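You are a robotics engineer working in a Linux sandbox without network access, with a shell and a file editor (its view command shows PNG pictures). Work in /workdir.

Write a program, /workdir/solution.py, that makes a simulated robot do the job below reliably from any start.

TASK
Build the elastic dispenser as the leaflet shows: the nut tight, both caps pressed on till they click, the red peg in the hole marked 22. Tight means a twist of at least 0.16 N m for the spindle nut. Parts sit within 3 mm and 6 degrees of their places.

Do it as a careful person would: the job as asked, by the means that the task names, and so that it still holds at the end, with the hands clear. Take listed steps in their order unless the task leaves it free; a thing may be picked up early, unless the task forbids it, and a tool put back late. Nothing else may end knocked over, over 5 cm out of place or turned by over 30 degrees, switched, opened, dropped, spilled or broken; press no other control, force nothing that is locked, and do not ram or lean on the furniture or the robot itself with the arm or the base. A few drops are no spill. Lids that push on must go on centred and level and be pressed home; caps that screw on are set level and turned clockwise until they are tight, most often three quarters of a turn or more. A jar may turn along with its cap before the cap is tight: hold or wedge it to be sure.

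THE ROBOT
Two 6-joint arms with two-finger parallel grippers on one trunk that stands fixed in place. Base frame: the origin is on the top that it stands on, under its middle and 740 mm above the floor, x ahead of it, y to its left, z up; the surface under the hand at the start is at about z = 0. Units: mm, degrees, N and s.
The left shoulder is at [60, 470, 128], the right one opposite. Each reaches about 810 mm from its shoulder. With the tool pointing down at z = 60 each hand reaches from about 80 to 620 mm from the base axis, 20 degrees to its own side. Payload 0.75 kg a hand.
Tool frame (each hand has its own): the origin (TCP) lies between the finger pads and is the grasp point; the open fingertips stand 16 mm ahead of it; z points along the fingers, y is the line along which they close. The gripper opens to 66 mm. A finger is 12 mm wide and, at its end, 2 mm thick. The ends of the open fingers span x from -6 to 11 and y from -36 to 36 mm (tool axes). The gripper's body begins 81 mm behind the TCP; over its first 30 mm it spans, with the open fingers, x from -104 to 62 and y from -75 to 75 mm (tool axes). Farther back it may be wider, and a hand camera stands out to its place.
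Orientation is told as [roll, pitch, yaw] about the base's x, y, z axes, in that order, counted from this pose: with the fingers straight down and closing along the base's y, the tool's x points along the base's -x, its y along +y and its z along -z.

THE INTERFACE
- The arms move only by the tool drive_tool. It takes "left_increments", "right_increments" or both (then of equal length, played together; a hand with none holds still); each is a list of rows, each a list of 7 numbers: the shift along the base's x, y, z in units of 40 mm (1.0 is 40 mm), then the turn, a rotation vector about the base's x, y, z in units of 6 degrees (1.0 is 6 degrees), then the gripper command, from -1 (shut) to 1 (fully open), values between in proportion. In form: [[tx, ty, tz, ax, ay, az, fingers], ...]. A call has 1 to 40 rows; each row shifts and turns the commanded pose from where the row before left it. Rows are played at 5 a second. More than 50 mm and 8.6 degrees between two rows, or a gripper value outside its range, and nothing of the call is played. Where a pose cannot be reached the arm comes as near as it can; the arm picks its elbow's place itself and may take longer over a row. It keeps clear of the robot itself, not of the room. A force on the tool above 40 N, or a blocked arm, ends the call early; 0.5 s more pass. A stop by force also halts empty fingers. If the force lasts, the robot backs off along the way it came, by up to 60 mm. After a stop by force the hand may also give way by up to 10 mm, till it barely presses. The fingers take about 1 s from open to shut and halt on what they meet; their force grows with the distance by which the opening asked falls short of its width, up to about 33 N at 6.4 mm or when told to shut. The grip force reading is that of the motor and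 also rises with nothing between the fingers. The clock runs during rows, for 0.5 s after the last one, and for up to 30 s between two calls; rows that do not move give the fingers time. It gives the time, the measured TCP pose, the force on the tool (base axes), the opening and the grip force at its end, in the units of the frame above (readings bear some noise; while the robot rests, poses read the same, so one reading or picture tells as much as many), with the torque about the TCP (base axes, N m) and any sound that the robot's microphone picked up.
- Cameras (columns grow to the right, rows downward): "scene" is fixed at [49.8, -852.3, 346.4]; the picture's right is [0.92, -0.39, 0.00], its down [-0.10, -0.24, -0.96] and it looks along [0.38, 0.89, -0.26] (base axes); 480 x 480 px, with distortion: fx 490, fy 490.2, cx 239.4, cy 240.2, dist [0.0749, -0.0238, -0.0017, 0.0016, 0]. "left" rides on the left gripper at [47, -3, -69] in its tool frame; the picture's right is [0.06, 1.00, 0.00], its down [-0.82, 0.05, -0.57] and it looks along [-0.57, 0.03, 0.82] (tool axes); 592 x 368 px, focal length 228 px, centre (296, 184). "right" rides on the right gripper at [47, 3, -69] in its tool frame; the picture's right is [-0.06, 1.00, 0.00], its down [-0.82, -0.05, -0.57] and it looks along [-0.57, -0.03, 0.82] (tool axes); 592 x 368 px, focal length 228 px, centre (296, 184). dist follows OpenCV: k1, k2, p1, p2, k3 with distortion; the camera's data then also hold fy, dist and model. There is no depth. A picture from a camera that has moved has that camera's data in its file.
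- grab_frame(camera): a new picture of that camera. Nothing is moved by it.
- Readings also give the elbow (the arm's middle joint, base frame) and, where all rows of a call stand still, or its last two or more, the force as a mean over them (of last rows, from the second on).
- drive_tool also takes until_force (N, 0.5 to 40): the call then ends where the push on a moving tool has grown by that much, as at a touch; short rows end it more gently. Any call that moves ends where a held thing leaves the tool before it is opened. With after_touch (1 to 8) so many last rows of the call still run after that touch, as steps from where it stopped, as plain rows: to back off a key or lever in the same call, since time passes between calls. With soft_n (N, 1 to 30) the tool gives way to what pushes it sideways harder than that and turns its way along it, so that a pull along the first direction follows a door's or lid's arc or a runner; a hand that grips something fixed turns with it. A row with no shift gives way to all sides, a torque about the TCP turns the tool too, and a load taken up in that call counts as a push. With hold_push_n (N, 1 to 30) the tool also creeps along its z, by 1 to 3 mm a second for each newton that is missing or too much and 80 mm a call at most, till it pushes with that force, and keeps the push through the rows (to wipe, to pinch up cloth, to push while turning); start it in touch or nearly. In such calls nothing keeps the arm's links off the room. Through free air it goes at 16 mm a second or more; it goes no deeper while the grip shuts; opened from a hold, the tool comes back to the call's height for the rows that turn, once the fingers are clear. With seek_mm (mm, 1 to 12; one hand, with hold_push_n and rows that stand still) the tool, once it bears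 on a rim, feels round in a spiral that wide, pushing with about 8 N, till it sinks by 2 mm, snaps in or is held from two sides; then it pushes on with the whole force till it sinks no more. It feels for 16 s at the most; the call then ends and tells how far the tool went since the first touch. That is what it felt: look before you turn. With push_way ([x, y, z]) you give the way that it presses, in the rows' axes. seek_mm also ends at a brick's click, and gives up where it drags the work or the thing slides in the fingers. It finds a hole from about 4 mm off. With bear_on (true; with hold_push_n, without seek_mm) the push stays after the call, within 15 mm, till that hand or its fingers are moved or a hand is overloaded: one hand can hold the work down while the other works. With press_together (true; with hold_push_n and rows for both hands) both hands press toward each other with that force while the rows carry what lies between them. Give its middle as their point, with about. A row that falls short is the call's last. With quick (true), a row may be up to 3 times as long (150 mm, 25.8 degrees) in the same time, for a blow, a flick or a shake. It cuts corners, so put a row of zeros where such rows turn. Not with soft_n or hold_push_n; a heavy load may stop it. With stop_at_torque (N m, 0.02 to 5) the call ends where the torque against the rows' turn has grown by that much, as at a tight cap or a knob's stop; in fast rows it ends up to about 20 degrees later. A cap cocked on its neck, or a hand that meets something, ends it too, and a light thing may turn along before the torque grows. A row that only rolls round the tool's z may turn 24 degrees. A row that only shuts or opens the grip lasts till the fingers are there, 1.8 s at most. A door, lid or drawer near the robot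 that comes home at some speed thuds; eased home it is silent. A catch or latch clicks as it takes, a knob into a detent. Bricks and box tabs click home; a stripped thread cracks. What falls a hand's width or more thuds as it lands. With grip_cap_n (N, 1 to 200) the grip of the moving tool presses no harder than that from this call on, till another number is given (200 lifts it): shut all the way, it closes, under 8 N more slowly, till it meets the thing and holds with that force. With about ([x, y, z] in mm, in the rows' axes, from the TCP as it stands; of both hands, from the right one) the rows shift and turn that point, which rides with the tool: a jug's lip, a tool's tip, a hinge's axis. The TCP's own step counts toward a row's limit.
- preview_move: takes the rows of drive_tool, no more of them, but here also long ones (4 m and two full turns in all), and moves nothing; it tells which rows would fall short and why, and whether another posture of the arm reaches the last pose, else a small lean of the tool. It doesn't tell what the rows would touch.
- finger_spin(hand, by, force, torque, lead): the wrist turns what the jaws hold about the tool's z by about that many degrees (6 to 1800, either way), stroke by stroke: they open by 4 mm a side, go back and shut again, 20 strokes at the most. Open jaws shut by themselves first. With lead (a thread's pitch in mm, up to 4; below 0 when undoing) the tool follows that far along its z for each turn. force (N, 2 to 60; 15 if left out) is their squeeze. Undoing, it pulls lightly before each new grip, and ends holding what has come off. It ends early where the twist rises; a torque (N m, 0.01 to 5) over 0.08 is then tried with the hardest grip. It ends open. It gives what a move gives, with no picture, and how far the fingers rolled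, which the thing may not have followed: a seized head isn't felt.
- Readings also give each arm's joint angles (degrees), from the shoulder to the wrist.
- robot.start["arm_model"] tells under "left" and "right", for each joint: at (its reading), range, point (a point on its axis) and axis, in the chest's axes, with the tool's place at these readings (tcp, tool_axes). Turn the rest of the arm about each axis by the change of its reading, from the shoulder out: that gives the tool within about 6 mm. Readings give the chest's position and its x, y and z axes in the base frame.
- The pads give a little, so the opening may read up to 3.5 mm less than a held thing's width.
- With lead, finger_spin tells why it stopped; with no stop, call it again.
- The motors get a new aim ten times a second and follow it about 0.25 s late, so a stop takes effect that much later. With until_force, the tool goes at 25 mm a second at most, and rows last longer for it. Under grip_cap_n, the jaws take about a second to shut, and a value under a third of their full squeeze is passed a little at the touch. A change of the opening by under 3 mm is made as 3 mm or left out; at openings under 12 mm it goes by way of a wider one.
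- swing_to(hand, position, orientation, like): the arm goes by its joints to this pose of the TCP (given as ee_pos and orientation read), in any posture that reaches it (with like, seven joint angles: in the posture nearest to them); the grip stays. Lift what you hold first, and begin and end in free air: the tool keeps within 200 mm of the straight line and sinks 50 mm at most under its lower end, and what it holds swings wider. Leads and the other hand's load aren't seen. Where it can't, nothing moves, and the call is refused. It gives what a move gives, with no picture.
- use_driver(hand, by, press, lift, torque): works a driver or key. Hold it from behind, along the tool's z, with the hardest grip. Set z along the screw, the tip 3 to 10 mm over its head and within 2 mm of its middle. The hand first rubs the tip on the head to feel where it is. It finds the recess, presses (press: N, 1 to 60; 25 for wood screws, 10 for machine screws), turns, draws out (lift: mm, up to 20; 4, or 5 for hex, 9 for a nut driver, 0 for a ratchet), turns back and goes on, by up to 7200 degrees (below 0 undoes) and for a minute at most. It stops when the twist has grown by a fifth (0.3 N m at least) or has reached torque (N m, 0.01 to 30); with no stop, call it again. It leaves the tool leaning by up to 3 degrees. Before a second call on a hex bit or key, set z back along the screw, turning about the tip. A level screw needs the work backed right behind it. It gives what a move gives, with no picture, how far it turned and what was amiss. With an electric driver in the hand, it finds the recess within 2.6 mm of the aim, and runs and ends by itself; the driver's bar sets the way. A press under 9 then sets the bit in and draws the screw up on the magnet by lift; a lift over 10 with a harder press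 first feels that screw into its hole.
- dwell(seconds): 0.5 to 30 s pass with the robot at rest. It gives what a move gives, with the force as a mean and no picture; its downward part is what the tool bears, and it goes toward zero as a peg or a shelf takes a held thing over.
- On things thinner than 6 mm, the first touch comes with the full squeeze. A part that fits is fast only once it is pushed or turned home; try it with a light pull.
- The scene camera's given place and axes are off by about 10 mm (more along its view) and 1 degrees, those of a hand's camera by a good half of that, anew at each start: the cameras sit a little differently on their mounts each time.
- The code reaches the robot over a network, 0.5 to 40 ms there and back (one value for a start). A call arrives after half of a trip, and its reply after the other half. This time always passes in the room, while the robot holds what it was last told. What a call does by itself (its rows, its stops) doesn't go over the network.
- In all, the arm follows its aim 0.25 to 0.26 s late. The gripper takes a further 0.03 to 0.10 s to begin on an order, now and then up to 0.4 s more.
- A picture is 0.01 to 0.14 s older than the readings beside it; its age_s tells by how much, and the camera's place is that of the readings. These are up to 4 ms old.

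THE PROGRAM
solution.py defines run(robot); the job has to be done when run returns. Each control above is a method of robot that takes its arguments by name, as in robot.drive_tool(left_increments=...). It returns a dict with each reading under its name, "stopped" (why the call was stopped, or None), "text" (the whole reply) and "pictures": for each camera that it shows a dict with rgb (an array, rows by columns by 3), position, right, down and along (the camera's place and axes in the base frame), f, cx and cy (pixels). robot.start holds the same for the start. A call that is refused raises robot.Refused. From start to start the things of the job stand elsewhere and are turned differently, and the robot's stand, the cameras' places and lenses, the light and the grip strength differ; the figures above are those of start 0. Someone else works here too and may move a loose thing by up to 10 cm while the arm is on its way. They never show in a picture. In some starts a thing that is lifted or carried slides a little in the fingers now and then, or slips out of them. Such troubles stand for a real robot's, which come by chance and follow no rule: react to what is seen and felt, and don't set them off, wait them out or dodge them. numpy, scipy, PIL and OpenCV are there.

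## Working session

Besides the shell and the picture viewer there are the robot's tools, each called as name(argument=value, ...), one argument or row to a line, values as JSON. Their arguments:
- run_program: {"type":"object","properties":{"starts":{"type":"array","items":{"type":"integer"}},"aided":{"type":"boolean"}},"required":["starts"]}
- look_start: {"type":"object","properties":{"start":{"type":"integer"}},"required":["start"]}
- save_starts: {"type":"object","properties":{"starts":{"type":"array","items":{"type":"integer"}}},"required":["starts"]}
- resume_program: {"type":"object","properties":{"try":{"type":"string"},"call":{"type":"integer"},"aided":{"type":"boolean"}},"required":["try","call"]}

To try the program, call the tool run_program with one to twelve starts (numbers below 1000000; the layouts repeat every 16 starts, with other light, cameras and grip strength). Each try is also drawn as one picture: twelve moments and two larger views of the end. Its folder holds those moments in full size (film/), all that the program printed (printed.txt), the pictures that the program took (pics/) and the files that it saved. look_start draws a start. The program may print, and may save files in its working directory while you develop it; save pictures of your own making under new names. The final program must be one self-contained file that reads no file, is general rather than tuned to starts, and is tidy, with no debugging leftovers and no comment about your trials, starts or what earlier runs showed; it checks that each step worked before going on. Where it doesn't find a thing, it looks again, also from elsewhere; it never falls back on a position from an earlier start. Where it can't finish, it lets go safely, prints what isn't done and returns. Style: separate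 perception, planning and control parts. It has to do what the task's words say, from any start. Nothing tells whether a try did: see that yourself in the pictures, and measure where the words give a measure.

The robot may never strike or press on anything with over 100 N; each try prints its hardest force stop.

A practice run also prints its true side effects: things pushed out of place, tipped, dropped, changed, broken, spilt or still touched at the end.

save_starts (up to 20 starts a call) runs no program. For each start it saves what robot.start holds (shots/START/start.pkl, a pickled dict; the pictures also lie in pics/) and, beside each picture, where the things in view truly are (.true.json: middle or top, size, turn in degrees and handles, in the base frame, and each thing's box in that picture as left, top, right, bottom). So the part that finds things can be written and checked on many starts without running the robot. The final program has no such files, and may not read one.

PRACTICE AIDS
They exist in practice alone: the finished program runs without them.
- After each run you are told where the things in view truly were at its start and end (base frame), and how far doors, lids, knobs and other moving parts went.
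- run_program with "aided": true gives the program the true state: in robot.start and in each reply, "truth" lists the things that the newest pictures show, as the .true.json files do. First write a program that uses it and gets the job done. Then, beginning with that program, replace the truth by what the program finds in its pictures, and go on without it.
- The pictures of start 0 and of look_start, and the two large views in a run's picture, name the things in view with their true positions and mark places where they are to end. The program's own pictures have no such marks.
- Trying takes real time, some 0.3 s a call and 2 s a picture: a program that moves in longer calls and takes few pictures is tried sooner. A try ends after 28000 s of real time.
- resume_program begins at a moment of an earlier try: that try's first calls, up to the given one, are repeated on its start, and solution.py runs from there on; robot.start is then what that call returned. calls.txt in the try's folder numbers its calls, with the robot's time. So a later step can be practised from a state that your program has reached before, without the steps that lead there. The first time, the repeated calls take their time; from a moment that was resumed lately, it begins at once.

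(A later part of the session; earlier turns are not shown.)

```bash
cd /workdir && cat src/30_vision.py src/32_calibration.py
```

```text
# ----------------------------------------------------------------------------
# Perception: colours, edges and the fit of a shape to pictures
# ----------------------------------------------------------------------------

GAMMA = 2.2
# What sets a colour off from its surroundings, as weights of the logarithms of red, green and blue.
TINTS = {"warm": (1, 0, -1), "blue": (-1, 0, 1), "green": (-1, 1, 0), "red": (1, -1, 0),
         "dark": (-1 / 3, -1 / 3, -1 / 3), "grey": (0.2, -0.8, -0.4), "white": (1 / 3, 1 / 3, 1 / 3)}


def ramp(value, low, high):
    return np.clip((value - low) / (high - low), 0.0, 1.0)


def log_colour(rgb):
    return np.log(rgb + 12.0)


class View:
    """One picture with the pose of its camera (x right, y down, z ahead)."""

    def __init__(self, picture, camera):
        self.picture = picture
        self.rgb = np.asarray(picture["rgb"], np.float32)
        self.light = (self.rgb / 255) ** GAMMA
        self.focal = float(picture["f"])
        self.centre = np.array([picture["cx"], picture["cy"]], float) - 0.5
        self.camera = camera
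        self.free = np.zeros(self.rgb.shape[:2], np.uint8)
        self.free[4:-4, 4:-4] = 1

    def pixels_of(self, local):
        return local[..., :2] / np.maximum(local[..., 2:], 1.0) * self.focal + self.centre

    def project(self, points):
        return self.pixels_of(apply(inverse(self.camera), points))

    def on_level(self, pixels, height):
        """Where the pixels' rays meet a level plane."""
        rays = (np.asarray(pixels) - self.centre) / self.focal @ self.camera[:3, :2].T + self.camera[:3, 2]
        return self.camera[:3, 3] + rays * (height - self.camera[2, 3]) / np.minimum(rays[..., 2:], -1e-3)

    def tint(self, colour):
        return log_colour(cv2.GaussianBlur(self.rgb, (0, 0), 0.8)) @ np.float32(TINTS[colour])

    def blobs(self, colour, smallest, largest, step=0.08):
        """Pixel lists of the patches that a tint sets off at any of many levels."""
        tint = self.tint(colour)
        shown = tint[self.free > 0]
        for level in np.arange(np.percentile(shown, 25), shown.max(), step):
            _, labels, stats, _ = cv2.connectedComponentsWithStats(((tint > level) & (self.free > 0)).astype(np.uint8))
            for label in 1 + np.flatnonzero((stats[1:, 4] > smallest) & (stats[1:, 4] < largest)):
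                left, top, width, height, _ = stats[label]
                yield np.argwhere(labels[top:top + height, left:left + width] == label)[:, ::-1] + (left, top)

    def from_above(self, height):
        """The picture as a map of a level plane, and how much each cell of it is worth."""
        rays = GRID + np.float32(height * UP - self.camera[:3, 3])
        local = rays @ np.float32(self.camera[:3, :3])
        pixels, square = self.pixels_of(local), (rays * rays).sum(2)
        shown = cv2.erode(self.sample(self.free, pixels) * (local[..., 2] > 30), np.ones((3, 3)))
        worth = shown * ramp(-rays[..., 2] / np.sqrt(square), 0.5, 0.75) * (9e4 / square) ** 2
        return log_colour(self.sample(self.rgb, pixels)), np.float32(worth)

    def shows(self, pixels):
        height, width = self.free.shape
        u, v = np.clip(np.round(np.atleast_2d(pixels)), 0, [width - 1, height - 1]).astype(int).T
        return self.free[v, u] > 0

    def sees(self, points):
        return self.shows(self.project(points)) & ((points - self.camera[:3, 3]) @ self.camera[:3, 2] > 30)

    def colours(self, points):
        return log_colour(self.sample(self.rgb, self.project(points)[None])[0]) if len(points) else np.zeros((0, 3))

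    @staticmethod
    def sample(image, pixels):
        pixels = np.asarray(pixels, np.float32)
        return cv2.remap(image, pixels[..., 0], pixels[..., 1], cv2.INTER_LINEAR,
                         borderMode=cv2.BORDER_REPLICATE)

    def find_edges(self, pixels, normals, cues, reach):
        """Searches along the normals; gives each edge's distance (px) and a trust from 0 to 1."""
        steps = np.arange(-np.ceil(reach) - 3, np.ceil(reach) + 3.01, 0.5)
        line = pixels[:, None] + steps[None, :, None] * normals[:, None]
        aside = 0.8 * normals[:, None, ::-1] * [1, -1]
        light = sum(self.sample(self.light, line + k * aside) for k in (-1, 0, 1)) / 3
        light = gaussian_filter1d(light, 1.0, axis=1, mode="nearest")
        slope = np.linalg.norm(np.gradient(light, 0.5, axis=1), axis=2)
        profile = 255 * light ** (1 / GAMMA)
        contrast = np.linalg.norm(np.gradient(profile, 0.5, axis=1), axis=2) / (profile.mean(2) + 40)
        change = np.roll(log_colour(profile), 3, axis=1) - np.roll(log_colour(profile), -3, axis=1)
        gate = np.full(slope.shape, 0.6)
        for cue in set(cues) & set(TINTS):
            gate[cues == cue] = np.maximum(ramp(change[cues == cue] @ TINTS[cue], 0.03, 0.25), 0.3 * (reach < 3))
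        trust = gate * ramp(contrast, 0.02, 0.12)
        trust *= (slope >= np.roll(slope, 1, axis=1)) & (slope > np.roll(slope, -1, axis=1))
        trust *= np.abs(steps) <= reach + 0.25
        merit = trust * np.sqrt(contrast) * np.exp(-0.8 * (steps / reach) ** 2)
        rows, best = np.arange(len(pixels)), np.clip(merit.argmax(1), 1, len(steps) - 2)
        before, peak, after = (slope[rows, best + k] for k in (-1, 0, 1))
        fine = 0.25 * (before - after) / np.minimum(before - 2 * peak + after, -1e-6)
        return steps[best] + np.clip(fine, -0.25, 0.25), trust[rows, best]

    def edge_matches(self, shape, place, others, reach):
        """The shape's edge samples in sight, with where the picture has them."""
        to_camera = inverse(self.camera) @ place
        points, tangents, across, cues, seen = shape.edges(inverse(to_camera)[:3, 3])
        local = apply(to_camera, points)
        pixels = self.pixels_of(local)
        seen &= (local[:, 2] > 15) & self.shows(pixels)
        for other, other_place in others:
            to_other = inverse(other_place)
            seen &= ~other.blocks(apply(to_other @ place, points) + 3.0 * unit(
                apply(to_other, self.camera[:3, 3]) - apply(to_other @ place, points)),
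                apply(to_other, self.camera[:3, 3]), 1.0)
        index = np.flatnonzero(seen)
        if len(index) == 0:
            return None
        pixels, local = pixels[index], local[index]
        along = unit(self.pixels_of(local + 0.1 * tangents[index] @ to_camera[:3, :3].T) - pixels)
        outward = self.pixels_of(local + 0.1 * across[index] @ to_camera[:3, :3].T) - pixels
        normals = along[:, ::-1] * [1, -1]
        normals *= np.sign((normals * outward).sum(1))[:, None]
        distance, trust = self.find_edges(pixels, normals, cues[index], reach)
        return Matches(index, points[index], pixels + distance[:, None] * normals, normals, trust, cues[index])


Matches = namedtuple("Matches", "index points pixels normals trust cues")
Fit = namedtuple("Fit", "place support count strength weight")


def fit_shape(shape, views, guess, doubt, reaches=(6, 3, 2, 1.5), others=(), pivot=None, start=None):
    """Moves a shape from its guessed place until its edges lie on those of the pictures.

    doubt gives the guess's standard deviations (3 in mm, 3 in degrees) in the frame pivot.
    The result tells the share of the edges that were found, their number, their mean
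    trust and the weight matrix of what the pictures alone say.
    """
    pivot = guess if pivot is None else pivot
    in_pivot = inverse(pivot) @ guess
    prior = np.diag(1 / np.r_[doubt[:3], np.radians(doubt[3:])] ** 2)
    moved = np.eye(4) if start is None else inverse(pivot) @ start @ inverse(in_pivot)
    for reach in reaches:
        matched = [(view, view.edge_matches(shape, pivot @ moved @ in_pivot, others, reach)) for view in views]
        for scale in (0.6, 0.4, 0.3, 0.3):
            weight, pull, trusts = np.zeros((6, 6)), np.zeros(6), [np.zeros(1)]
            for view, match in matched:
                if match is None:
                    continue
                to_camera = inverse(view.camera) @ pivot
                points = apply(moved @ in_pivot, match.points)
                local = apply(to_camera, points)
                error = ((view.pixels_of(local) - match.pixels) * match.normals).sum(1)
                depth = np.maximum(local[:, 2:], 1.0)
                slope = np.c_[match.normals, -(match.normals * local[:, :2]).sum(1) / depth[:, 0]]
                slope = (slope * view.focal / depth) @ to_camera[:3, :3]
                jacobian = np.c_[slope, np.cross(points - moved[:3, 3], slope)]
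                share = match.trust / (1 + (error / (scale * reach)) ** 2) / max(1.0, reach / 2) ** 2
                weight += (jacobian.T * share) @ jacobian
                pull += jacobian.T @ (share * error)
                trusts.append(match.trust * (np.abs(error) < np.maximum(1.0, 0.5 * view.focal / depth[:, 0])))
            step = -np.linalg.solve(weight + prior, pull + prior @ offset_of(moved))
            moved = pose(turn(step[3:]) @ moved[:3, :3], moved[:3, 3] + step[:3])
    trusts = np.concatenate(trusts)
    return Fit(pivot @ moved @ in_pivot, (trusts > 0.15).mean(), (trusts > 0.15).sum(), trusts.mean(), weight)
# ----------------------------------------------------------------------------
# Perception: the base, and where hands and cameras truly are
# ----------------------------------------------------------------------------

DEGREES = np.array([1, 1, 1, *np.radians([1, 1, 1])])


def base_guesses(view):
    """Rough places of the base, from patches like its yellow rule with the green plate beside them."""
    green, guesses = view.tint("green"), []
    for pixels in view.blobs("warm", 600, 20000):
        centre, size, angle = cv2.minAreaRect(view.on_level(pixels, BOARD_TOP + RULE_TOP - 2)[:, :2].astype(np.float32))
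        if not (130 < max(size) < 350 and 16 < min(size) < 55):
            continue
        turns = [pose(turn_z(angle + 90 * (size[1] > size[0]) + half), [*centre, BOARD_TOP]) for half in (0, 180)]
        beside = [(u, v, PLATE_TOP) for u in (-40, 0, 40) for v in (35, 50)]
        place = max(turns, key=lambda place: np.median(view.sample(green, view.project(apply(place, beside))[None])))
        missing = max(0.0, 145 - max(size) / 2)
        for along in ((0.0,) if missing < 20 else (-missing, missing)):
            guess = place @ pose(p=(along, 57, 0))
            if all(np.abs(guess - known)[:2, 3].max() > 12 or guess[:3, 0] @ known[:3, 0] < 0 for known in guesses):
                guesses.append(guess)
    return guesses


def fit_base(view, guess, doubt, others=(), pivot=None):
    """The base's fit in one view; its many parallel edges ask for a narrow search before wider ones."""
    best = None
    for widest in (3, 6, 12, 20):
        reaches = [reach for reach in (20, 12, 8, 6, 3, 2, 1.5, 1.5) if reach <= widest]
        fit = fit_shape(BASE, [view], guess, doubt, reaches, others, pivot)
        best = fit if best is None or fit.support > best.support + 0.03 else best
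        if best.support > 0.85:
            break
    return best


def find_base(view, expected=None):
    """The best fit of the base in one view, free in all six directions, or None."""
    doubt = (20, 20, 20, 5, 5, 5)
    fits = [fit_shape(BASE, [view], guess, doubt, (20, 12, 8, 5, 3, 2, 1.5, 1.5)) for guess in base_guesses(view)[:8]]
    fits += [] if expected is None else [fit_base(view, expected, doubt)]
    fits = [fit for fit in fits if fit.support > 0.6 and fit.count > 150 and abs(fit.place[2, 3] - BOARD_TOP) < 60
            and angle_between(fit.place[:3, 2], UP) < 16]
    return max(fits, key=lambda fit: fit.support * fit.count, default=None)


def flat_on_board(place):
    return pose(turn_z(bearing(place[:3, 0])), [*place[:2, 3], BOARD_TOP])


def whitener(weight, floor):
    """Scales the errors of a fit by what the picture tells, but trusts it no better than floor."""
    covariance = 2.0 * np.linalg.inv(weight + 1e-6 * np.eye(6)) + np.diag((floor * DEGREES) ** 2)
    return np.linalg.cholesky(np.linalg.inv(covariance)).T


class Calibration:
    """The errors of each arm, and the base's place, from pictures of base and fingers.

    An arm's errors are its joints' offsets and the misplacements of its camera and of its shoulder.
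    """

    DOUBT = np.array([(2.0, 0.5, 0.5, 3.0, 3.0, 3.0), (4.0, 4.0, 9.0, 0.6, 0.6, 0.6), (3.0, 3.0, 3.0, 0.5, 0.8, 0.1)])

    def __init__(self):
        self.chains = {side: Kinematics(side) for side in SIDES}
        self.greys = {side: np.zeros(3) for side in SIDES}
        self.forget()

    def forget(self):
        self.errors = {side: np.zeros((3, 6)) for side in SIDES}
        self.base = None
        self.base_sightings, self.finger_sightings = [], []

    def stand(self, side):
        shoulder = pose(p=self.chains[side].shoulder)
        return shoulder @ small(self.errors[side][2] * DEGREES) @ inverse(shoulder)

    def tool(self, side, joints):
        return self.stand(side) @ self.chains[side].forward(joints + self.errors[side][0])

    def joints(self, side, tool):
        """The readings at which the tool truly has this pose."""
        return self.chains[side].backward(inverse(self.stand(side)) @ tool) - self.errors[side][0]

    def mount(self, side):
        return camera_mount(side) @ small(self.errors[side][1] * DEGREES)

    def learn(self, views):
        """Learns from views of the base by one empty, open hand; tells whether they were enough."""
        if not self.learn_fingers(views):
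            return False
        left = [view for view in views if not self.learn_base(view)]
        left = [view for view in left if not self.learn_base(view)]
        misfits = [np.linalg.norm(misfit) for misfit in self.misfits()[0]]
        return len(views) - len(left) >= 4 and np.percentile(misfits, 75) < 9

    def learn_fingers(self, views):
        """Fits the fingers' outline; in the median of the pictures only they stay sharp."""
        side = views[0].side
        median = View(dict(views[0].picture, rgb=np.median([view.rgb for view in views], 0)), camera_mount(side))
        fits = [fit_shape(FingerOutline(views[0].opening), [median], np.eye(4), (5, 5, 8, 0.7, 0.7, 0.7),
                          reaches=(20, 12, 8, 5, 3, 2, 1.5), start=pose(p=median.camera[:3, :3] @ (across, 0, along)))
                for across in (-5, 0, 5) for along in (-12, 0, 12)]
        fit = max(fits, key=lambda fit: fit.support)
        if fit.support < 0.85:
            return False
        scale = whitener(fit.weight, np.array([0.1, 0.1, 0.1, 0.15, 0.15, 0.15]))
        self.finger_sightings.append((side, inverse(median.camera) @ fit.place, scale))
        self.solve()
        return True

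    def learn_base(self, view):
        """Fits the base in a view; tells whether it was found."""
        view.locate(self)
        fit = find_base(view, self.base)
        if fit is None:
            return False
        if self.base is None:
            self.base = flat_on_board(fit.place)
        scale = whitener(fit.weight, np.array([0.3, 0.3, 0.3, 0.1, 0.1, 0.1]))
        self.base_sightings.append((view.side, view.joints, inverse(view.camera) @ fit.place, scale))
        self.solve()
        return True

    def misfits(self):
        base = [scale @ offset_of(inverse(self.tool(side, joints) @ self.mount(side) @ seen) @ self.base)
                for side, joints, seen, scale in self.base_sightings]
        return base, [scale @ offset_of(inverse(self.mount(side) @ seen)) for side, seen, scale in self.finger_sightings]

    def solve(self):
        def residuals(x):
            errors = x[3:].reshape(2, 3, 6)
            self.errors = dict(zip(SIDES, errors))
            if self.base is not None:
                self.base = pose(turn_z(x[2]), [x[0], x[1], BOARD_TOP])
            base, fingers = self.misfits()
            tamed = [misfit / (1 + misfit @ misfit / 40) ** 0.25 for misfit in base + fingers]
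            return np.concatenate(tamed + [(errors / self.DOUBT).ravel(), 1e-3 * (x[:3] - place)])

        place = np.zeros(3) if self.base is None else np.r_[self.base[:2, 3], bearing(self.base[:3, 0])]
        start = np.concatenate([place] + [self.errors[side].ravel() for side in SIDES])
        residuals(least_squares(residuals, start, method="lm", xtol=1e-5, ftol=1e-4).x)


class HandView(View):
    """A picture of a hand camera, with the fingers masked out."""

    def __init__(self, picture, side, joints, opening, calibration):
        super().__init__(picture, None)
        self.side, self.joints, self.opening = side, joints, opening
        self.locate(calibration)

    def locate(self, calibration):
        """Places the camera as the calibration now has it."""
        mount, self.grey = calibration.mount(self.side), calibration.greys[self.side]
        self.tool = calibration.tool(self.side, self.joints)
        self.camera = self.tool @ mount
        hidden = np.ones(self.free.shape, np.uint8)
        hidden[1:-1, 1:-1] = 0
        for hull in FINGER_HULLS:
            for finger in both_fingers(hull, self.opening):
                outline = self.pixels_of(apply(inverse(mount), finger))
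                cv2.fillConvexPoly(hidden, cv2.convexHull(np.round(outline).astype(np.int32)), 1)
        self.free = 1 - cv2.dilate(hidden, np.ones((7, 7)))
```

```bash
cd /workdir && cat src/40_parts.py src/45_scene.py
```

```text
# ----------------------------------------------------------------------------
# Perception: the board and the parts
# ----------------------------------------------------------------------------

FLIP = turn([np.pi, 0, 0])
LEAST_SUPPORT = 0.52


class Part:
    """A part of the kit as it was last seen."""

    def __init__(self, kind, place, merit=0.0):
        self.kind, self.place, self.merit = kind, place, merit

    @property
    def middle(self):
        return apply(self.place, UP * self.kind.shape.height / 2)

    @property
    def lean(self):
        """Degrees from standing upright."""
        return angle_between(self.place[:3, 2], UP)


def find_board(views, base):
    guesses = [pose(p=(base[0, 3] + ahead, base[1, 3] + aside, 0)) for ahead in (115, 135, 155) for aside in (-15, 0, 15)]
    fits = [fit_shape(BOARD, views, guess, (15, 15, 0.01, 0.01, 0.01, 2), reaches=(16, 10, 6, 3, 2)) for guess in guesses]
    fit = max(fits, key=lambda fit: fit.count)
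    return fit.place if fit.support > 0.3 else None


def board_colour(views, board):
    """The logarithms of the board's colour in one camera's views."""
    points = apply(board, list(product(range(-280, 80, 20), range(-350, 351, 20), [BOARD_TOP])))
    points = points[np.abs(apply(inverse(board), points)[:, :2] - (-130, 0)).dot(np.diag([1 / 110, 1 / 180])).max(1) > 1]
    return np.median(np.concatenate([view.colours(points[view.sees(points)]) for view in views]), 0)


def within_work_area(board, points):
    local = apply(inverse(board), points)
    behind_leaflet = (local[..., 0] > LEAFLET_FOOT + 5) & (np.abs(local[..., 1]) < LEAFLET_HALF_WIDTH)
    return ~behind_leaflet & (local[..., 0] > -400) & (local[..., 0] < 200) & (np.abs(local[..., 1]) < 500)


def blended(views, height, measure):
    """The mean over the views of a measure of their maps of one level."""
    total, weight = 0.0, 0.02
    for view in views:
        colours, worth = view.from_above(height)
        total, weight = total + worth * measure(colours - np.float32(view.grey)), weight + worth
    return total / weight


def edge_directions(colours):
    """Edges as complex numbers of twice their normal's angle, strong ones no larger than 1."""
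    slope = cv2.Sobel(colours, -1, 0, 1) + 1j * cv2.Sobel(colours, -1, 1, 0)
    doubled = (slope * slope).sum(2)
    return doubled / (np.abs(doubled) + 0.6)


def likeness(kind, views, level):
    """A map of how much each place looks like a part on this level: by hue if small, else by outline."""
    if kind.shape.radius < 15:
        own = unit(kind.hue).astype(np.float32)
        tint = blended(views, level + 0.55 * kind.shape.height, lambda colours: np.maximum(
            -np.diff(colours) @ own - 1.2 * np.abs(np.diff(colours) @ (own[::-1] * np.float32([1, -1]))), 0))
        return cv2.GaussianBlur(tint, (0, 0), 0.5 * kind.shape.radius / CELL) - cv2.GaussianBlur(tint, (0, 0), 16 / CELL)
    body = kind.shape.solids[0]
    top = body.corners[:, 2].max()
    edges = blended(views, level + top, edge_directions)
    points, _, out = (np.concatenate(column) for column in zip(*body.edges(1e3 * UP)))
    points, out = points[points[:, 2] > top - 0.1], out[points[:, 2] > top - 0.1]
    half, scores = int(kind.shape.radius / CELL) + 4, []
    for yaw in range(0, 180, 10 if kind is BRIDGE else 180):
        stencil = np.zeros((2 * half + 1, 2 * half + 1), complex)
        cells = np.round(points @ turn_z(yaw).T / CELL).astype(int)[:, :2] + half
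        np.add.at(stencil, tuple(cells.T), (out @ turn_z(yaw).T @ (1, 1j, 0)) ** 2 / len(points))
        scores.append(sum(cv2.filter2D(np.float32(part(edges)), -1, cv2.GaussianBlur(part(stencil).copy(), (0, 0), 0.8))
                          for part in (np.real, np.imag)))
    return np.max(scores, 0)


def peaks(scores, radius):
    """The places of a map's peaks, from the highest down to a third of it."""
    least = max(scores.max() / 3, 0.04)
    while scores.max() > least:
        point = GRID[np.unravel_index(scores.argmax(), scores.shape)].astype(float)
        yield point
        scores = scores * (np.linalg.norm(GRID - point, axis=2) > radius)


def best_views(views, point, count, radius=8.0):
    """The views that show most of a disc round a point, and from nearest by."""
    disc = np.concatenate([circle_edge(point, share * radius)[0] for share in (0.3, 1.0)])
    shown = [(view.sees(disc).mean(), view) for view in views]
    ranked = sorted(shown, key=lambda pair: -pair[0] / np.linalg.norm(point - pair[1].camera[:3, 3]))
    return [view for share, view in ranked if share > 0.4][:count]


def hue_error(kind, colour):
    """How far a colour, taken against the board's, is from a kind's; 1 is what light can explain."""
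    hue, own = -np.diff(colour), np.array(kind.hue)
    strength = np.clip(hue @ own / (own @ own), 0.45, 1.5)
    return np.linalg.norm(hue - strength[..., None] * own, axis=-1) / (0.13 + 0.25 * np.linalg.norm(own))


def rim_hue_error(kind, place, views, others=()):
    """The hue_error of what the pictures have just inside the outline of a part at this place."""
    colours = []
    for view in views:
        match = view.edge_matches(kind.shape, place, others, 1.5)
        if match is not None:
            rim = match.cues == kind.shape.solids[0].colour
            if rim.any():
                inside = view.project(apply(place, match.points[rim])) - 2.5 * match.normals[rim]
                colours.append(log_colour(view.sample(view.rgb, inside[None])[0]) - view.grey)
    return hue_error(kind, np.median(np.concatenate(colours), 0)) if colours else np.inf


def bore_evidence(shape, place, views):
    """From -1 to 1: whether the bores that face the cameras look dark."""
    signs = []
    for view, hole in product(views, shape.holes):
        centre = apply(place, hole.centre)
        if hole.dark and hole.facing * unit(view.camera[:3, 3] - centre) @ place[:3, 2] > 0.4:
            inner, outer = (view.colours(apply(place, circle_edge(hole.centre, share * hole.radius)[0])).mean()
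                            for share in (0.4, 1.5))
            signs.append(2 * ramp(outer - inner, 0.1, 0.4) - 1)
    return np.mean(signs) if signs else 0.0


def resting_turns(kind):
    """The ways in which a part can rest, each with the height of its middle."""
    half = kind.shape.height / 2
    if kind is BRIDGE:
        return [(turn_z(yaw), half) for yaw in range(0, 360, 30)]
    turns = [(np.eye(3), half)] + [(FLIP, half)] * (kind in (CAP, PEG))
    if kind in (ROLLER, CAP, PEG):
        turns += [(turn_z(yaw) @ turn([0, np.pi / 2, 0]), kind.shape.radius)
                  for yaw in range(0, 180 if kind is ROLLER else 360, 45)]
    else:
        turns += [(lean(toward, 20), half + 5) for toward in range(0, 360, 60)]
    return turns


def refit(part, views, doubt=(5, 5, 5, 4, 4, 8), reaches=(8, 5, 3, 2, 1.5), others=()):
    """The part fitted to the views from where it is thought to be; its merit is 0 where it is not there."""
    shape = part.kind.shape
    fit = fit_shape(shape, views, part.place, doubt, reaches, others, pivot=pose(p=part.middle))
    there = (fit.support > LEAST_SUPPORT and fit.count > 25
             and rim_hue_error(part.kind, fit.place, views, others) < 1 + ramp(fit.support, 0.7, 1.0))
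    return Part(part.kind, fit.place, there * (fit.support + 0.15 * bore_evidence(shape, fit.place, views)))


def identify(kind, views, point, level, others=()):
    """The best fit of a kind of part that rests near a point, on about this level."""
    best = None
    for R, height in resting_turns(kind):
        guess = pose(R, np.r_[point[:2], level + height] - R[:, 2] * kind.shape.height / 2)
        part = refit(Part(kind, guess), views, (6, 6, 8, 4, 4, 20), others=others)
        part.merit *= 1.0 if part.lean < 30 else 0.92
        best = part if best is None or part.merit > best.merit else best
        if best.merit > 0.84 and kind is not BRIDGE:
            break
    return best


def find_parts(kind, views, places, count, others=()):
    """Up to count parts of a kind, the likeliest first; places maps, for each level, where one may rest."""
    levels, scores = list(places), np.array([likeness(kind, views, level) * allowed for level, allowed in places.items()])
    found = []
    for point in islice(peaks(scores.max(0), 8 + 0.4 * kind.shape.radius), count + 5):
        level = levels[scores[(slice(None), *cell_of(point))].argmax()]
        near = best_views(views, point + (level + kind.shape.height / 2) * UP, 2, kind.shape.radius)
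        part = identify(kind, near, point, level, others) if near else None
        if part and part.merit > 0 and -8 < part.middle[2] < 100:
            found = distinct(found + [part])
        if sum(part.merit > 0.85 for part in found) >= count:
            break
    return found[:count]


def distinct(parts):
    """The parts by falling merit, without those that overlap a better one."""
    kept = []
    for part in sorted(parts, key=lambda part: -part.merit):
        if all(gap(part.middle, other.middle) > 1.2 * min(part.kind.shape.radius, other.kind.shape.radius)
               for other in kept):
            kept.append(part)
    return kept
RAISED_LEVELS = (26.0, 40.0, 53.0, 68.0)


class Scene:
    """What is known of the table: the board, the base, and the parts, loose or fitted."""

    def __init__(self, board, base):
        self.board, self.base = board, base
        self.loose, self.fitted = [], []

    def seated(self, kind, seat):
        return Part(kind, self.base @ pose(p=seat))

    def parts(self, without=None):
        return [self.seated(*step) for step in self.fitted] + [part for part in self.loose if part is not without]

    def things(self, without=None):
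        """All that stands on the board, as (shape, place), the base first."""
        return [(BASE, self.base)] + [(part.kind.shape, part.place) for part in self.parts(without)]

    def follow_base(self, views):
        """Brings the base's place up to date from the views that show most of it; tells whether it was found."""
        plate = apply(self.base, list(product(range(-140, 141, 35), (-60, 0, 60), [PLATE_TOP])))
        views = sorted(views, key=lambda view: -view.sees(plate).sum())[:4]
        others = self.things()[1:1 + len(self.fitted)]
        fits = [fit_base(view, self.base, (5, 5, 1.5, 0.3, 0.3, 2), others) for view in views]
        note("base " + " ".join(f"s{fit.support:.2f} n{fit.count} {(fit.place - self.base)[:3, 3].round(1)}" for fit in fits), 1)  #D
        fits = [fit for fit in fits if fit.support > 0.7 and fit.count > 100] or list(filter(None, map(find_base, views)))
        if fits:
            self.base = flat_on_board(np.average([fit.place for fit in fits], 0, [fit.count for fit in fits]))
        return bool(fits)

    def take_stock(self, views):
        """Finds the loose parts, large ones first; for missing ones it also looks on top of other things."""
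        self.loose = []
        area = within_work_area(self.board, GRID)
        for raised, kind in product((False, True), sorted(LEAFLET_ORDER, key=lambda kind: -kind.shape.radius)):
            known = [part for part in self.parts() if part.kind is kind]
            if raised:
                floor = height_map(self.things())
                places = {level: widened(np.float32(np.abs(floor - level) < 8), kind.shape.radius) for level in RAISED_LEVELS}
            else:
                places = dict.fromkeys((BOARD_TOP, BOARD_TOP + 10 if kind in (WASHER, BRIDGE) else 0.0), 1.0)
            free = area & (height_map([(part.kind.shape, part.place) for part in (known if raised else self.parts())]) == 0)
            if len(known) < len(kind.seats):
                places = {level: allowed * free for level, allowed in places.items()}
                self.loose += find_parts(kind, views, places, len(kind.seats) - len(known), self.things())
        note("stock " + " ".join(f"{show(p)}" for p in self.loose), 1)  #D

    def base_near(self, view, seat, others=()):
        """The base's place as one picture has it, at its truest near a seat, or None if it is not there."""
        fit = fit_base(view, self.base, (1.5, 1.5, 1, 0.15, 0.15, 0.5), [*others, *self.things()[1:]],
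                       self.base @ pose(p=seat))
        note(f"  base near s{fit.support:.2f} n{fit.count} d{(apply(fit.place, seat) - apply(self.base, seat)).round(1)}", 1)  #D
        hidden = fit.count <= 40 * fit.support
        return self.base if hidden else fit.place if fit.support > 0.65 else None

    def on_seat(self, kind, seat, views):
        """The part that is on this seat's pin or in its hole, at any height, or None."""
        middle = apply(self.base, seat)
        others = [(BASE, self.base)] + [(part.kind.shape, part.place) for part in self.parts()
                                        if part.kind is not kind or gap(part.middle, middle) > 8]
        best = None
        for height in np.arange(0, kind.entry - seat[2] + 6, 6):
            tilt = 6.0 if height else 1.5
            part = refit(self.seated(kind, seat + height * UP), views, (1.2, 1.2, 3, tilt, tilt, 1.5),
                         (6, 4, 3, 2, 1.5), others)
            there = gap(part.place[:3, 3], middle) < 3.5 and part.place[2, 3] > middle[2] - 3
            if there and part.merit > (best.merit + 0.05 if best else 0):
                best = part
            if best and best.merit > 0.8:
                break
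        return best


def in_fingers(kind, view, held, others=()):
    """A held part's pose in the tool's frame, also if it has slid, or None if it is not seen there."""
    pivot, best = view.tool @ pose(p=GRIP_POINT), None
    for ahead, down, tilt, widest in [(0, 0, 0, 4), *product((0, -6, 6), (0, 7, -5), (0, -14, 14), (12,))]:
        guess = pivot @ small([ahead, 0, down, 0, np.radians(tilt), 0]) @ pose(p=-GRIP_POINT) @ held
        reaches = [reach for reach in (12, 7, 4, 2.5, 2, 2) if reach <= widest]
        fit = fit_shape(kind.shape, [view], guess, (3, 0.3, 2.5, 0.8, 5, 1.2), reaches, others, pivot)
        best = fit if best is None or fit.strength > best.strength + 0.03 else best
    note(f"  in fingers s{best.support:.2f} n{best.count} turn{(offset_of(inverse(view.tool) @ best.place @ inverse(held)) / DEGREES)[3:].round(1)} shift{(inverse(view.tool) @ best.place - held)[:3, 3].round(1)}", 1)  #D
    return inverse(view.tool) @ best.place if best.support > 0.45 else None
```

```bash
cd /workdir && cat src/50_planning.py
```

```text
# ----------------------------------------------------------------------------
# Planning
# ----------------------------------------------------------------------------

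LONGEST_STRETCH = 585.0
JOINT_LIMITS = np.array([(-120, 150), (-40, 64), (15, 160), (-100, 100), (22, 119), (-162, 162)], float)


def reachable(chain, tool, stretch=LONGEST_STRETCH):
    joints = chain.backward(tool)
    return chain.stretch(tool) <= stretch and bool(np.all((joints > JOINT_LIMITS[:, 0]) & (joints < JOINT_LIMITS[:, 1])))


def lean(toward, degrees):
    """The rotation that swings a hanging tool's fingers toward a bearing."""
    return turn(heading(toward - 90) * np.radians(degrees))


def parking(chain):
    return pose(tool_turn(30 * chain.sign), (190, -390 * chain.sign, 260))


def viewpoint(chain, point, distance, spin, outward=0.0, sideways=0.0):
    """A tool pose whose camera has the point in the free part of its picture, or None.

    spin turns the hand from the arm's own bearing; it leans in or out as far as it has to.
    """
    way = bearing(point - chain.shoulder)
    in_tool = np.array([47.0, 0.0, -68.5]) + distance * unit([-0.2, 0.0, 1.0])
    for degrees in sorted(np.arange(-30, 56, 5), key=lambda degrees: abs(degrees - outward)):
        R = lean(way + 90, sideways) @ lean(way, degrees) @ tool_turn(way + spin)
        tool = pose(R, point - R @ in_tool)
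        if reachable(chain, tool, LONGEST_STRETCH - 15):
            return tool
    return None


CLUTTER = 40.0
ROBOT_FEET = (((0, 0), 75), ((40, 470), 125), ((40, -470), 125))


def height_map(things):
    """The heights of the tops of (shape, place) things over the table."""
    heights = np.zeros(GRID.shape[:2], np.float32)
    for shape, place in things:
        corners = apply(place, shape.corners)
        (x0, y0), (x1, y1) = cell_of(corners.min(0) - 3), cell_of(corners.max(0) + 3)
        window, to_shape = heights[x0:x1 + 1, y0:y1 + 1], inverse(place)
        start = apply(to_shape, GRID[x0:x1 + 1, y0:y1 + 1].reshape(-1, 3) + 400 * UP)
        for solid in shape.solids:
            near, far = solid.span(start, np.tile(-to_shape[:3, 2], (len(start), 1)), 0.3)
            np.maximum(window, np.where(near < far, 400 - near, 0).reshape(window.shape), out=window)
    return heights


def widened(heights, margin):
    size = 2 * int(round(margin / CELL)) + 1
    return cv2.dilate(heights, cv2.getStructuringElement(cv2.MORPH_ELLIPSE, (size, size)))


class Terrain:
    """The heights of all that stands on the table, for a hand that comes from above.

    Beside the board other things may lie, except close to a part of the kit.
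    """

    def __init__(self, board, things, bare=()):
        local = apply(inverse(board), GRID)
        heights = np.full(GRID.shape[:2], CLUTTER, np.float32)
        for part in bare:
            heights[np.linalg.norm(GRID - part.middle * (1, 1, 0), axis=2) < part.kind.width / 2 + 34] = 0
        self.inset = (BOARD_HALF - np.abs(local[..., :2])).min(2)
        heights[self.inset > 0] = BOARD_TOP
        leaflet = (local[..., 0] > LEAFLET_FOOT - 4) & (np.abs(local[..., 1]) < LEAFLET_HALF_WIDTH + 4)
        heights[leaflet] = 20 + LEAFLET_SLOPE * (local[leaflet, 0] - LEAFLET_FOOT + 4)
        for at, radius in ROBOT_FEET:
            heights[np.linalg.norm(GRID[..., :2] - at, axis=2) < radius] = 110
        self.heights = np.maximum(heights, height_map([(Shape(BOARD.solids[1:]), board), *things]))
        self.tight, self.loose, self.wide = (widened(self.heights, margin) for margin in (2, 6, 14))

    def rises(self, points):
        """How far points have to rise to clear the things, with three side margins."""
        cells = cell_of(points)
        return np.array([(heights[cells] - points[:, 2]).max() for heights in (self.tight, self.loose, self.wide)])

    def free_spots(self, radius):
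        """Places on the board where a part of this radius can be set down."""
        free = (widened(self.heights * (self.inset > 0), radius + 8) < BOARD_TOP + 1) & (self.inset > min(radius, 14) + 8)
        free &= (widened(self.heights * (GRID[..., 0] < 150), radius + 8) < 100)
        return GRID[::6, ::6][free[::6, ::6]] + BOARD_TOP * UP


# A way to move a part: the arm, the tool's pose for the pick, the part's poses of which one is
# to be reached, and whether those are its seat.
Move = namedtuple("Move", "cost side pick targets final")
TILTS = (0, 8, 16, 24, 32, 40, 45, 50, -10, -20, -30, -35, -40)
YAWS = range(0, 360, 10)
TIP_CLEARANCE = 2.0
STEEPEST_AT_SEAT = 55.0
NUT_BELOW_TOOL = 15.0


def by_its_ends(held):
    return abs(held[1, 2]) > 0.7


def grip_width(kind, held):
    return kind.shape.height if by_its_ends(held) else kind.width


def pick_opening(width):
    return min(width + 16, FULL_OPEN)


def release_opening(width):
    return width + 9


def posture_cost(chain, tool):
    """Grows as the arm nears the ends of its reach; infinite beyond them."""
    if not (reachable(chain, tool, 596) and reachable(chain, shifted(tool, 45 * UP), 603)):
        return np.inf
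    joints = chain.backward(tool)
    excess = np.array([chain.stretch(tool) - 545, -20 - joints[1], 45 - joints[4], joints[4] - 105, abs(joints[5]) - 125])
    return (np.maximum(excess, 0) / (30, 12, 15, 10, 40)).dot(np.maximum(excess, 0) / (30, 12, 15, 10, 40)) \
        + abs(joints[5]) / 400 + abs(joints[3]) / 80 + (angle_between(tool[:3, 2], -UP) / 22) ** 2


def placing_cost(chain, tool, checks, slack):
    """The cost of a tool pose, and how far it has to be raised to clear the (terrain, points) checks."""
    cost = posture_cost(chain, tool)
    if cost == np.inf:
        return cost, 0.0
    tight, loose, wide = np.max([terrain.rises(apply(tool, points)) for terrain, points in checks], 0) + TIP_CLEARANCE
    rise = max(tight, 0.0)
    crowding = 1.2 * ramp(loose - rise, 0, 6) + 0.5 * ramp(wide - rise, 0, 10)
    return (cost + 0.3 * rise + crowding if rise <= slack else np.inf), rise


def squared_to(tool, part):
    """The part's pose in the tool's frame; a round part is turned about its axis to lie square in the fingers."""
    held = inverse(tool) @ part.place
    if part.kind is not BRIDGE:
        held[:3, :3] = held[:3, :3] @ turn_z(bearing(held[0 if by_its_ends(held) else 1, :3]) - 90)
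    return held


def centred(held, kind):
    """A part's pose in the tool's frame once the fingers have shut on it."""
    across = held[:3, 2 if by_its_ends(held) else 1]
    square = turn_between(across, (0, np.sign(across[1]), 0)) @ held[:3, :3]
    middle = kind.shape.height / 2 * UP
    return pose(square, apply(held, middle) * (1, 0, 1) - square @ middle)


class Planner:
    """Chooses arm and grip for a part, and a place in between where one grip cannot do it."""

    def __init__(self, chains, terrain):
        """terrain(part) gives the Terrain with that part added, or without it for None."""
        self.chains, self.terrain, self.bare = chains, terrain, terrain(None)
        self.hands = {}

    def hand(self, opening):
        if opening not in self.hands:
            self.hands[opening] = hand_points(opening)
        return self.hands[opening]

    def picks(self, part, side):
        """For each angle between tool and part, the cheapest pick as (cost, tool)."""
        kind, axis = part.kind, part.place[:3, 2]
        standing = abs(axis[2]) > 0.7
        level = turn_between(UP, axis * np.sign(axis[2])) if standing else np.eye(3)
        along = bearing(part.place[:3, 0] if standing else axis)
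        ways = [(kind.width, kind.grip, 0.0, yaws)
                for yaws in ([YAWS] if standing and kind is not BRIDGE else [[along], [along + 180]])]
        if not standing:
            ways += [(kind.shape.height, kind.shape.height / 2, 2.0, [along + quarter]) for quarter in (90, -90)]
        with_part = self.terrain(part)
        for tilt, (width, height, extra, yaws) in product(TILTS, ways):
            checks, options = [(with_part, self.hand(pick_opening(width))), (self.bare, self.hand(width))], []
            for yaw in yaws:
                R = level @ tool_turn(yaw, tilt)
                tool = pose(R, apply(part.place, height * UP) - R @ GRIP_POINT)
                cost, rise = placing_cost(self.chains[side], tool, checks, 5.0)
                options.append((cost + extra, shifted(tool, rise * UP)))
            cost, tool = min(options, key=lambda option: option[0])
            if cost < np.inf:
                yield cost, tool

    def put(self, kind, side, held, targets, steepest=90.0, slack=5.0):
        """The cheapest of the part's target poses as (cost, pose), raised as the hand needs it."""
        width = grip_width(kind, held)
        checks = [(self.bare, self.hand(release_opening(width))), (self.bare, self.hand(width))]
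        best = (np.inf, None)
        for extra, target in targets:
            tool = target @ inverse(held)
            if angle_between(tool[:3, 2], -UP) <= steepest:
                cost, rise = placing_cost(self.chains[side], tool, checks, slack)
                best = min(best, (cost + extra, shifted(target, rise * UP)), key=lambda option: option[0])
        return best

    def move(self, part, picks, targets, final):
        """The cheapest Move from (side, cost, tool) picks to (extra cost, pose) targets, or None."""
        best = None
        for side, cost, tool in sorted(picks, key=lambda pick: pick[1]):
            if best is None or cost < best.cost:
                cost += self.put(part.kind, side, squared_to(tool, part), targets,
                                 STEEPEST_AT_SEAT if final else 90.0)[0]
                if cost < (best.cost if best else np.inf):
                    best = Move(cost, side, tool, targets, final)
        return best

    def all_picks(self, part):
        return [(side, *pick) for side in SIDES for pick in self.picks(part, side)]

    def plan(self, part, seat):
        """The next Move on the part's way to its seat, or None."""
        picks, seated = self.all_picks(part), seat_poses(part.kind, seat)
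        best = self.move(part, picks, seated, True)
        rest = 90 * round(part.lean / 90)
        for rest, enough in ((max(rest - 90, 0), 6), (rest, np.inf))[:1 + (rest > 0)]:
            if best is None or best.cost > enough:
                best = cheapest_move([best] + [self.relay(part, picks, spot, rest, seated)
                                               for spot in self.relay_spots(part, seat)])
        return best

    def relay_spots(self, part, seat):
        """A few free places, spread out, near both the part's arm and the seat's."""
        spots = self.bare.free_spots(part.kind.shape.radius)
        shoulders = [min((chain.shoulder for chain in self.chains.values()), key=lambda shoulder: gap(shoulder, point))
                     for point in (part.middle, seat[:3, 3])]
        strain = sum(np.maximum(np.linalg.norm((spots - shoulder)[:, :2], axis=1) - 450, 0) for shoulder in shoulders)
        room = distance_transform_edt(self.bare.heights < BOARD_TOP + 1, CELL)[cell_of(spots)]
        chosen = []
        for spot in spots[np.argsort(strain - 1.5 * np.minimum(room, 90) + 0.05 * np.linalg.norm(spots - part.middle, axis=1))]:
            if len(chosen) < 5 and all(gap(spot, other) > 45 for other in chosen):
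                chosen.append(spot)
        return chosen

    def relay(self, part, picks, spot, rest, seated):
        """The Move that sets the part down at a spot, leaning by rest; it bears the cost of the further way.

        A part that is being turned over may be let go at a slant and tip the last bit by itself.
        """
        kind, turning = part.kind, part.lean - rest > 45
        slants = (0, 10, 20) if turning and kind in (CAP, ROLLER) else (0,)
        targets = [(slant / 8, resting(kind, turn_z(yaw) @ turn([0, way * np.radians(rest + slant), 0]), spot))
                   for yaw, slant, way in product(YAWS, slants, (1, -1) if turning or rest else (1,))]
        move = self.move(part, picks, targets, False)
        if move is None:
            return None
        R = self.put(kind, move.side, squared_to(move.pick, part), targets)[1][:3, :3]
        axis = {0: UP, 90: heading(bearing(R[:, 2])), 180: -UP}[rest]
        there = Part(kind, resting(kind, turn_between(R[:, 2], axis) @ R, spot))
        picks = self.all_picks(there)
        onward = cheapest_move([self.move(there, picks, seated, True),
                                rest and self.relay(there, picks, spot, rest - 90, seated)])
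        return onward and move._replace(cost=move.cost + onward.cost + 3)

    def press(self, point, favoured):
        """The arm and the tool's pose that set the shut fingertips on a point."""
        options = []
        for side, tilt, yaw in product(SIDES, (0, 8, 16, 24), YAWS):
            R = tool_turn(yaw, tilt)
            tool = pose(R, point - R @ FINGERTIPS[:3, 3])
            cost = placing_cost(self.chains[side], tool, [(self.bare, self.hand(0.0))], 0.0)[0]
            options.append((cost + tilt / 8 + 0.3 * (side != favoured), side, tool))
        return self.cheapest(options)

    def spinner(self, nut, stroke):
        """The arm and the upright tool's pose, in line with the nut, at the start of a stroke."""
        options = []
        for side, chain in self.chains.items():
            tool = pose(TOOL_DOWN, nut.place[:3, 3] + NUT_BELOW_TOOL * UP)
            cost = chain.stretch(tool) if reachable(chain, pose(tool_turn(bearing(tool[:3, 3] - chain.shoulder)), tool[:3, 3]), 600) else np.inf
            joints = np.r_[chain.backward(tool)[:5], -chain.sign * stroke / 2]
            options.append((cost, side, chain.forward(joints)))
        return self.cheapest(options)

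    @staticmethod
    def cheapest(options):
        cost, side, tool = min(options, key=lambda option: option[0])
        if cost == np.inf:
            raise Trouble("neither arm reaches the place")
        return side, tool


def cheapest_move(moves):
    return min(filter(None, moves), key=lambda move: move.cost, default=None)


def resting(kind, R, spot):
    """The pose of a part that is turned by R and touches the surface, with its middle over a spot."""
    middle = R[:, 2] * kind.shape.height / 2
    return pose(R, spot - np.r_[middle[:2], (kind.shape.corners @ R[2]).min()])


def seat_poses(kind, seat, yaw=None):
    """A part's poses on its seat, with extra costs that favour a yaw where one is given."""
    turns = (0,) if kind is BRIDGE else range(-180, 180, 10)
    if kind is BRIDGE or yaw is None:
        return [(0.0, seat @ pose(turn_z(degrees))) for degrees in turns]
    return [(abs(degrees) / 4, seat @ pose(turn_z(yaw + degrees))) for degrees in turns]


def likeliest_offset(misses):
    """Where to aim next, after a part has stood on the rim at these offsets from the first aim."""
    if not misses:
        return np.zeros(3)
    offsets = np.stack(np.meshgrid(*[np.arange(-5, 5.1, 0.25)] * 2, 0, indexing="ij"), -1)[:, :, 0]
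    chance = np.exp(-(offsets ** 2).sum(2) / (2 * 1.6 ** 2))
    for miss in misses:
        chance *= 1 - 0.85 * np.exp(-(np.linalg.norm((offsets - miss)[..., :2], axis=2) / 1.5) ** 4)
    return offsets.reshape(-1, 3)[cv2.GaussianBlur(chance, (0, 0), 3).argmax()]
```

```bash
cd /workdir && cat src/60_arm.py
```

```text
# ----------------------------------------------------------------------------
# Control: one arm
# ----------------------------------------------------------------------------

class Arm:
    """Moves a tool to true poses, closing the loop on the readings.

    The commanded joints are the wanted ones, less their sag, plus a lead that overcomes their
    friction, plus a bias that takes up whatever else the readings show.
    """

    FRICTION = np.array([0.25, 0.56, 0.5, 0.12, 0.11, 0.28])
    LEAST_MOVE = np.array([0.08, 0.08, 0.08, 0.04, 0.04, 0.08])
    GAIN = 0.8
    ROWS_PER_CALL, SETTLING_ROWS = 40, 2

    def __init__(self, robot, side, calibration, readings):
        self.robot, self.side, self.calibration, self.readings = robot, side, calibration, readings
        self.chain = calibration.chains[side]
        self.asked, self.clicks = FULL_OPEN, 0
        self.guess_command()
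        self.command[:3, :3] = TOOL_DOWN

    def reading(self, name):
        return np.asarray(self.readings[f"{self.side}_{name}"], float)

    @property
    def joints(self):
        R = Rotation.from_euler("xyz", self.reading("orientation"), degrees=True).as_matrix()
        return self.chain.backward(pose(R @ TOOL_DOWN, self.reading("ee_pos")))

    @property
    def tool(self):
        return self.calibration.tool(self.side, self.joints)

    @property
    def opening(self):
        return float(self.reading("width"))

    @property
    def load(self):
        """The upward force on the tool."""
        return float(self.reading("contact_force")[2])

    @property
    def bias(self):
        return self.chain.backward(self.command) - (self.joints + self.lead - self.chain.sag(self.joints))

    def guess_command(self):
        """Takes the arm as hanging from a command that the robot has set by itself."""
        sag = self.chain.sag(self.joints)
        self.lead = np.clip(sag, -self.FRICTION, self.FRICTION)
        self.command = self.chain.forward(self.joints + self.lead - sag)

    def play(self, commands, **options):
        """Runs through commanded poses, one a row, and lets the arm come to rest."""
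        commands = commands + commands[-1:] * self.SETTLING_ROWS
        rows = [[*map(float, np.r_[(b - a)[:3, 3] / 40, np.degrees(turn_of(b[:3, :3] @ a[:3, :3].T)) / 6]),
                 2 * self.asked / FULL_OPEN - 1] for a, b in zip([self.command] + commands, commands)]
        for first in range(0, len(rows), self.ROWS_PER_CALL):
            batch = rows[first:first + self.ROWS_PER_CALL]
            try:
                reply = self.robot.drive_tool(**{f"{self.side}_increments": batch}, **options)
            except self.robot.Refused as refusal:
                raise Trouble(f"a move was refused: {refusal}") from refusal
            self.readings.update(reply)
            self.command = commands[first + len(batch) - 1]
            self.clicks += any(sound in reply["text"].lower() for sound in ("click", "snap"))
            if reply["stopped"]:
                self.guess_command()
                raise Trouble(f"the {self.side} arm was stopped: {reply['stopped']}")

    def follow(self, path):
        """Runs through joint readings, one a row."""
        start = before = self.joints
        bias, lead, driven, commands = self.bias, self.lead, np.zeros(6, bool), []
        for joints in path:
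            moves = np.abs(joints - before) > self.LEAST_MOVE
            lead, driven = np.where(moves, np.sign(joints - before) * self.FRICTION, lead), driven | moves
            before = np.where(moves, joints, before)
            commands.append(self.chain.forward(joints + lead - self.chain.sag(joints) + bias))
        self.play(commands)
        moved = self.joints - start
        slid = driven & ((np.abs(moved) > 1.5) | (moved * np.sign(lead) > 2 * self.LEAST_MOVE))
        self.lead = np.where(slid, lead, np.clip(path[-1] + lead - self.joints, -self.FRICTION, self.FRICTION))

    def rest(self, bias=None):
        """Takes the lead off the joints, and the strain that has built up since bias was read."""
        joints = self.joints
        command = self.chain.forward(joints - self.chain.sag(joints) + (self.bias if bias is None else bias))
        self.play(self.line(self.command, command, 10.0))
        self.lead = np.clip(joints - self.joints, -self.FRICTION, self.FRICTION)

    def line(self, start, end, pace):
        """Poses along a straight way, eased in and out, of about pace mm a row at the fastest."""
        first, last = self.chain.backward(start), self.chain.backward(end)
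        turned = max(np.degrees(np.linalg.norm(turn_of(end[:3, :3] @ start[:3, :3].T))),
                     np.abs(last - first)[[0, 3, 5]].sum())
        count = int(np.ceil(1.3 * max(np.linalg.norm(end[:3, 3] - start[:3, 3]) / pace, turned / 6.5, 0.1)))
        shares = np.arange(1, count + 1) / count
        shares -= 0.3 * np.sin(2 * np.pi * shares) / (2 * np.pi)
        return [pose(self.chain.forward(first + share * (last - first))[:3, :3],
                     start[:3, 3] + share * (end[:3, 3] - start[:3, 3])) for share in shares]

    def move(self, *stations, pace=38.0):
        path = [self.tool]
        for station in stations:
            path += self.line(path[-1], station, pace)
        self.follow([self.calibration.joints(self.side, tool) for tool in path[1:]])

    def rise(self, height):
        self.move(shifted(self.tool, height * UP), pace=10.0)

    def spin(self, degrees):
        """Turns the last joint alone, clockwise as seen from above."""
        lead = np.sign(degrees) * self.FRICTION[5]
        count, degrees = int(np.ceil(abs(degrees) / 20)), degrees + lead - self.chain.sign * self.lead[5]
        self.play([self.command @ pose(turn_z(degrees * (k + 1) / count)) for k in range(count)])
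        self.lead[5] = self.chain.sign * lead

    def nudge(self, frame, aim, drop=0.0, gain=GAIN):
        """Lowers a frame of the tool by drop while the wrist swings and turns it over the aim's."""
        def error(joints):
            place = self.calibration.tool(self.side, joints) @ frame
            return np.r_[(aim - place)[:2, 3], turn_of(aim[:3, :3] @ place[:3, :3].T)[2], (aim - place)[2, 3]]

        joints, used = self.joints, [3, 4, 5, 1][:3 + (drop > 0)]
        wanted = error(joints) * (1 - gain, 1 - gain, 1 - gain, 1) + (0, 0, 0, drop)
        if drop:
            joints = self.calibration.joints(self.side, shifted(self.tool, -drop * UP))
        levers = np.array([error(joints) - error(joints + np.eye(6)[k]) for k in used])
        joints[used] += np.linalg.solve(levers.T[:len(used)], (error(joints) - wanted)[:len(used)])
        self.follow([(self.joints + joints) / 2, joints])

    def travel(self, target, terrain, load=()):
        """Goes up, across and down to a pose, clear of the terrain with the hand and its load."""
        points = np.concatenate([hand_points(max(self.opening, self.asked))[::2], np.reshape(load, (-1, 3))])
        start = self.tool
        low = min(start[2, 3], target[2, 3])
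        way = [start] + self.line(start, target, 14.0)
        clear = max(tool[2, 3] + terrain.rises(apply(tool, points))[2] for tool in way) + 16
        level = max(clear, low)
        stations = [shifted(tool, (level - tool[2, 3]) * UP) for tool in (start, target) if tool[2, 3] < level - 3]
        self.move(*stations, target)

    def lower(self, frame, aim, step=4.0, gain=GAIN, force=7.0):
        """Brings a frame of the tool down on a plumb line to the aim; gives the height that is left.

        Where something stops it, it pushes with about that force and is then left bearing only lightly.
        """
        stalls, free, calm = 0, self.bias, self.load
        for _ in range(60):
            height, touching = (self.tool @ frame - aim)[2, 3], self.load - calm > 3.5
            if height < 0.8 or stalls == 4 or (stalls and self.load - calm > force):
                break
            drop = min(step, 2.0 if touching else max(height, 2.0))
            self.nudge(frame, aim, drop, gain * (stalls < 2 and not touching))
            sunk = height - (self.tool @ frame - aim)[2, 3]
            stalls = stalls + 1 if sunk < 0.3 * drop else 0
            if sunk > 0.6 * drop and self.load - calm < 3.5:
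                free, calm = self.bias, (calm + self.load) / 2
            note(f"  lower {(self.tool @ frame - aim)[:3, 3].round(1)} F{self.reading('contact_force').round()}", 2)  #D
        if stalls:
            self.rest(free)
        return height

    def grip(self, opening, squeeze=200.0):
        """Asks for an opening in mm, with no more than a squeeze in N, and waits for the fingers."""
        self.asked = float(np.clip(opening, 0, FULL_OPEN))
        self.play([self.command] * (2 if squeeze > 30 else 8), grip_cap_n=squeeze)

    def holds(self, width):
        return self.asked == 0 and -9 < self.opening - width < 2

    def look(self):
        picture = self.robot.grab_frame(camera=self.side)["pictures"][self.side]
        return HandView(picture, self.side, self.joints, self.opening, self.calibration)
```

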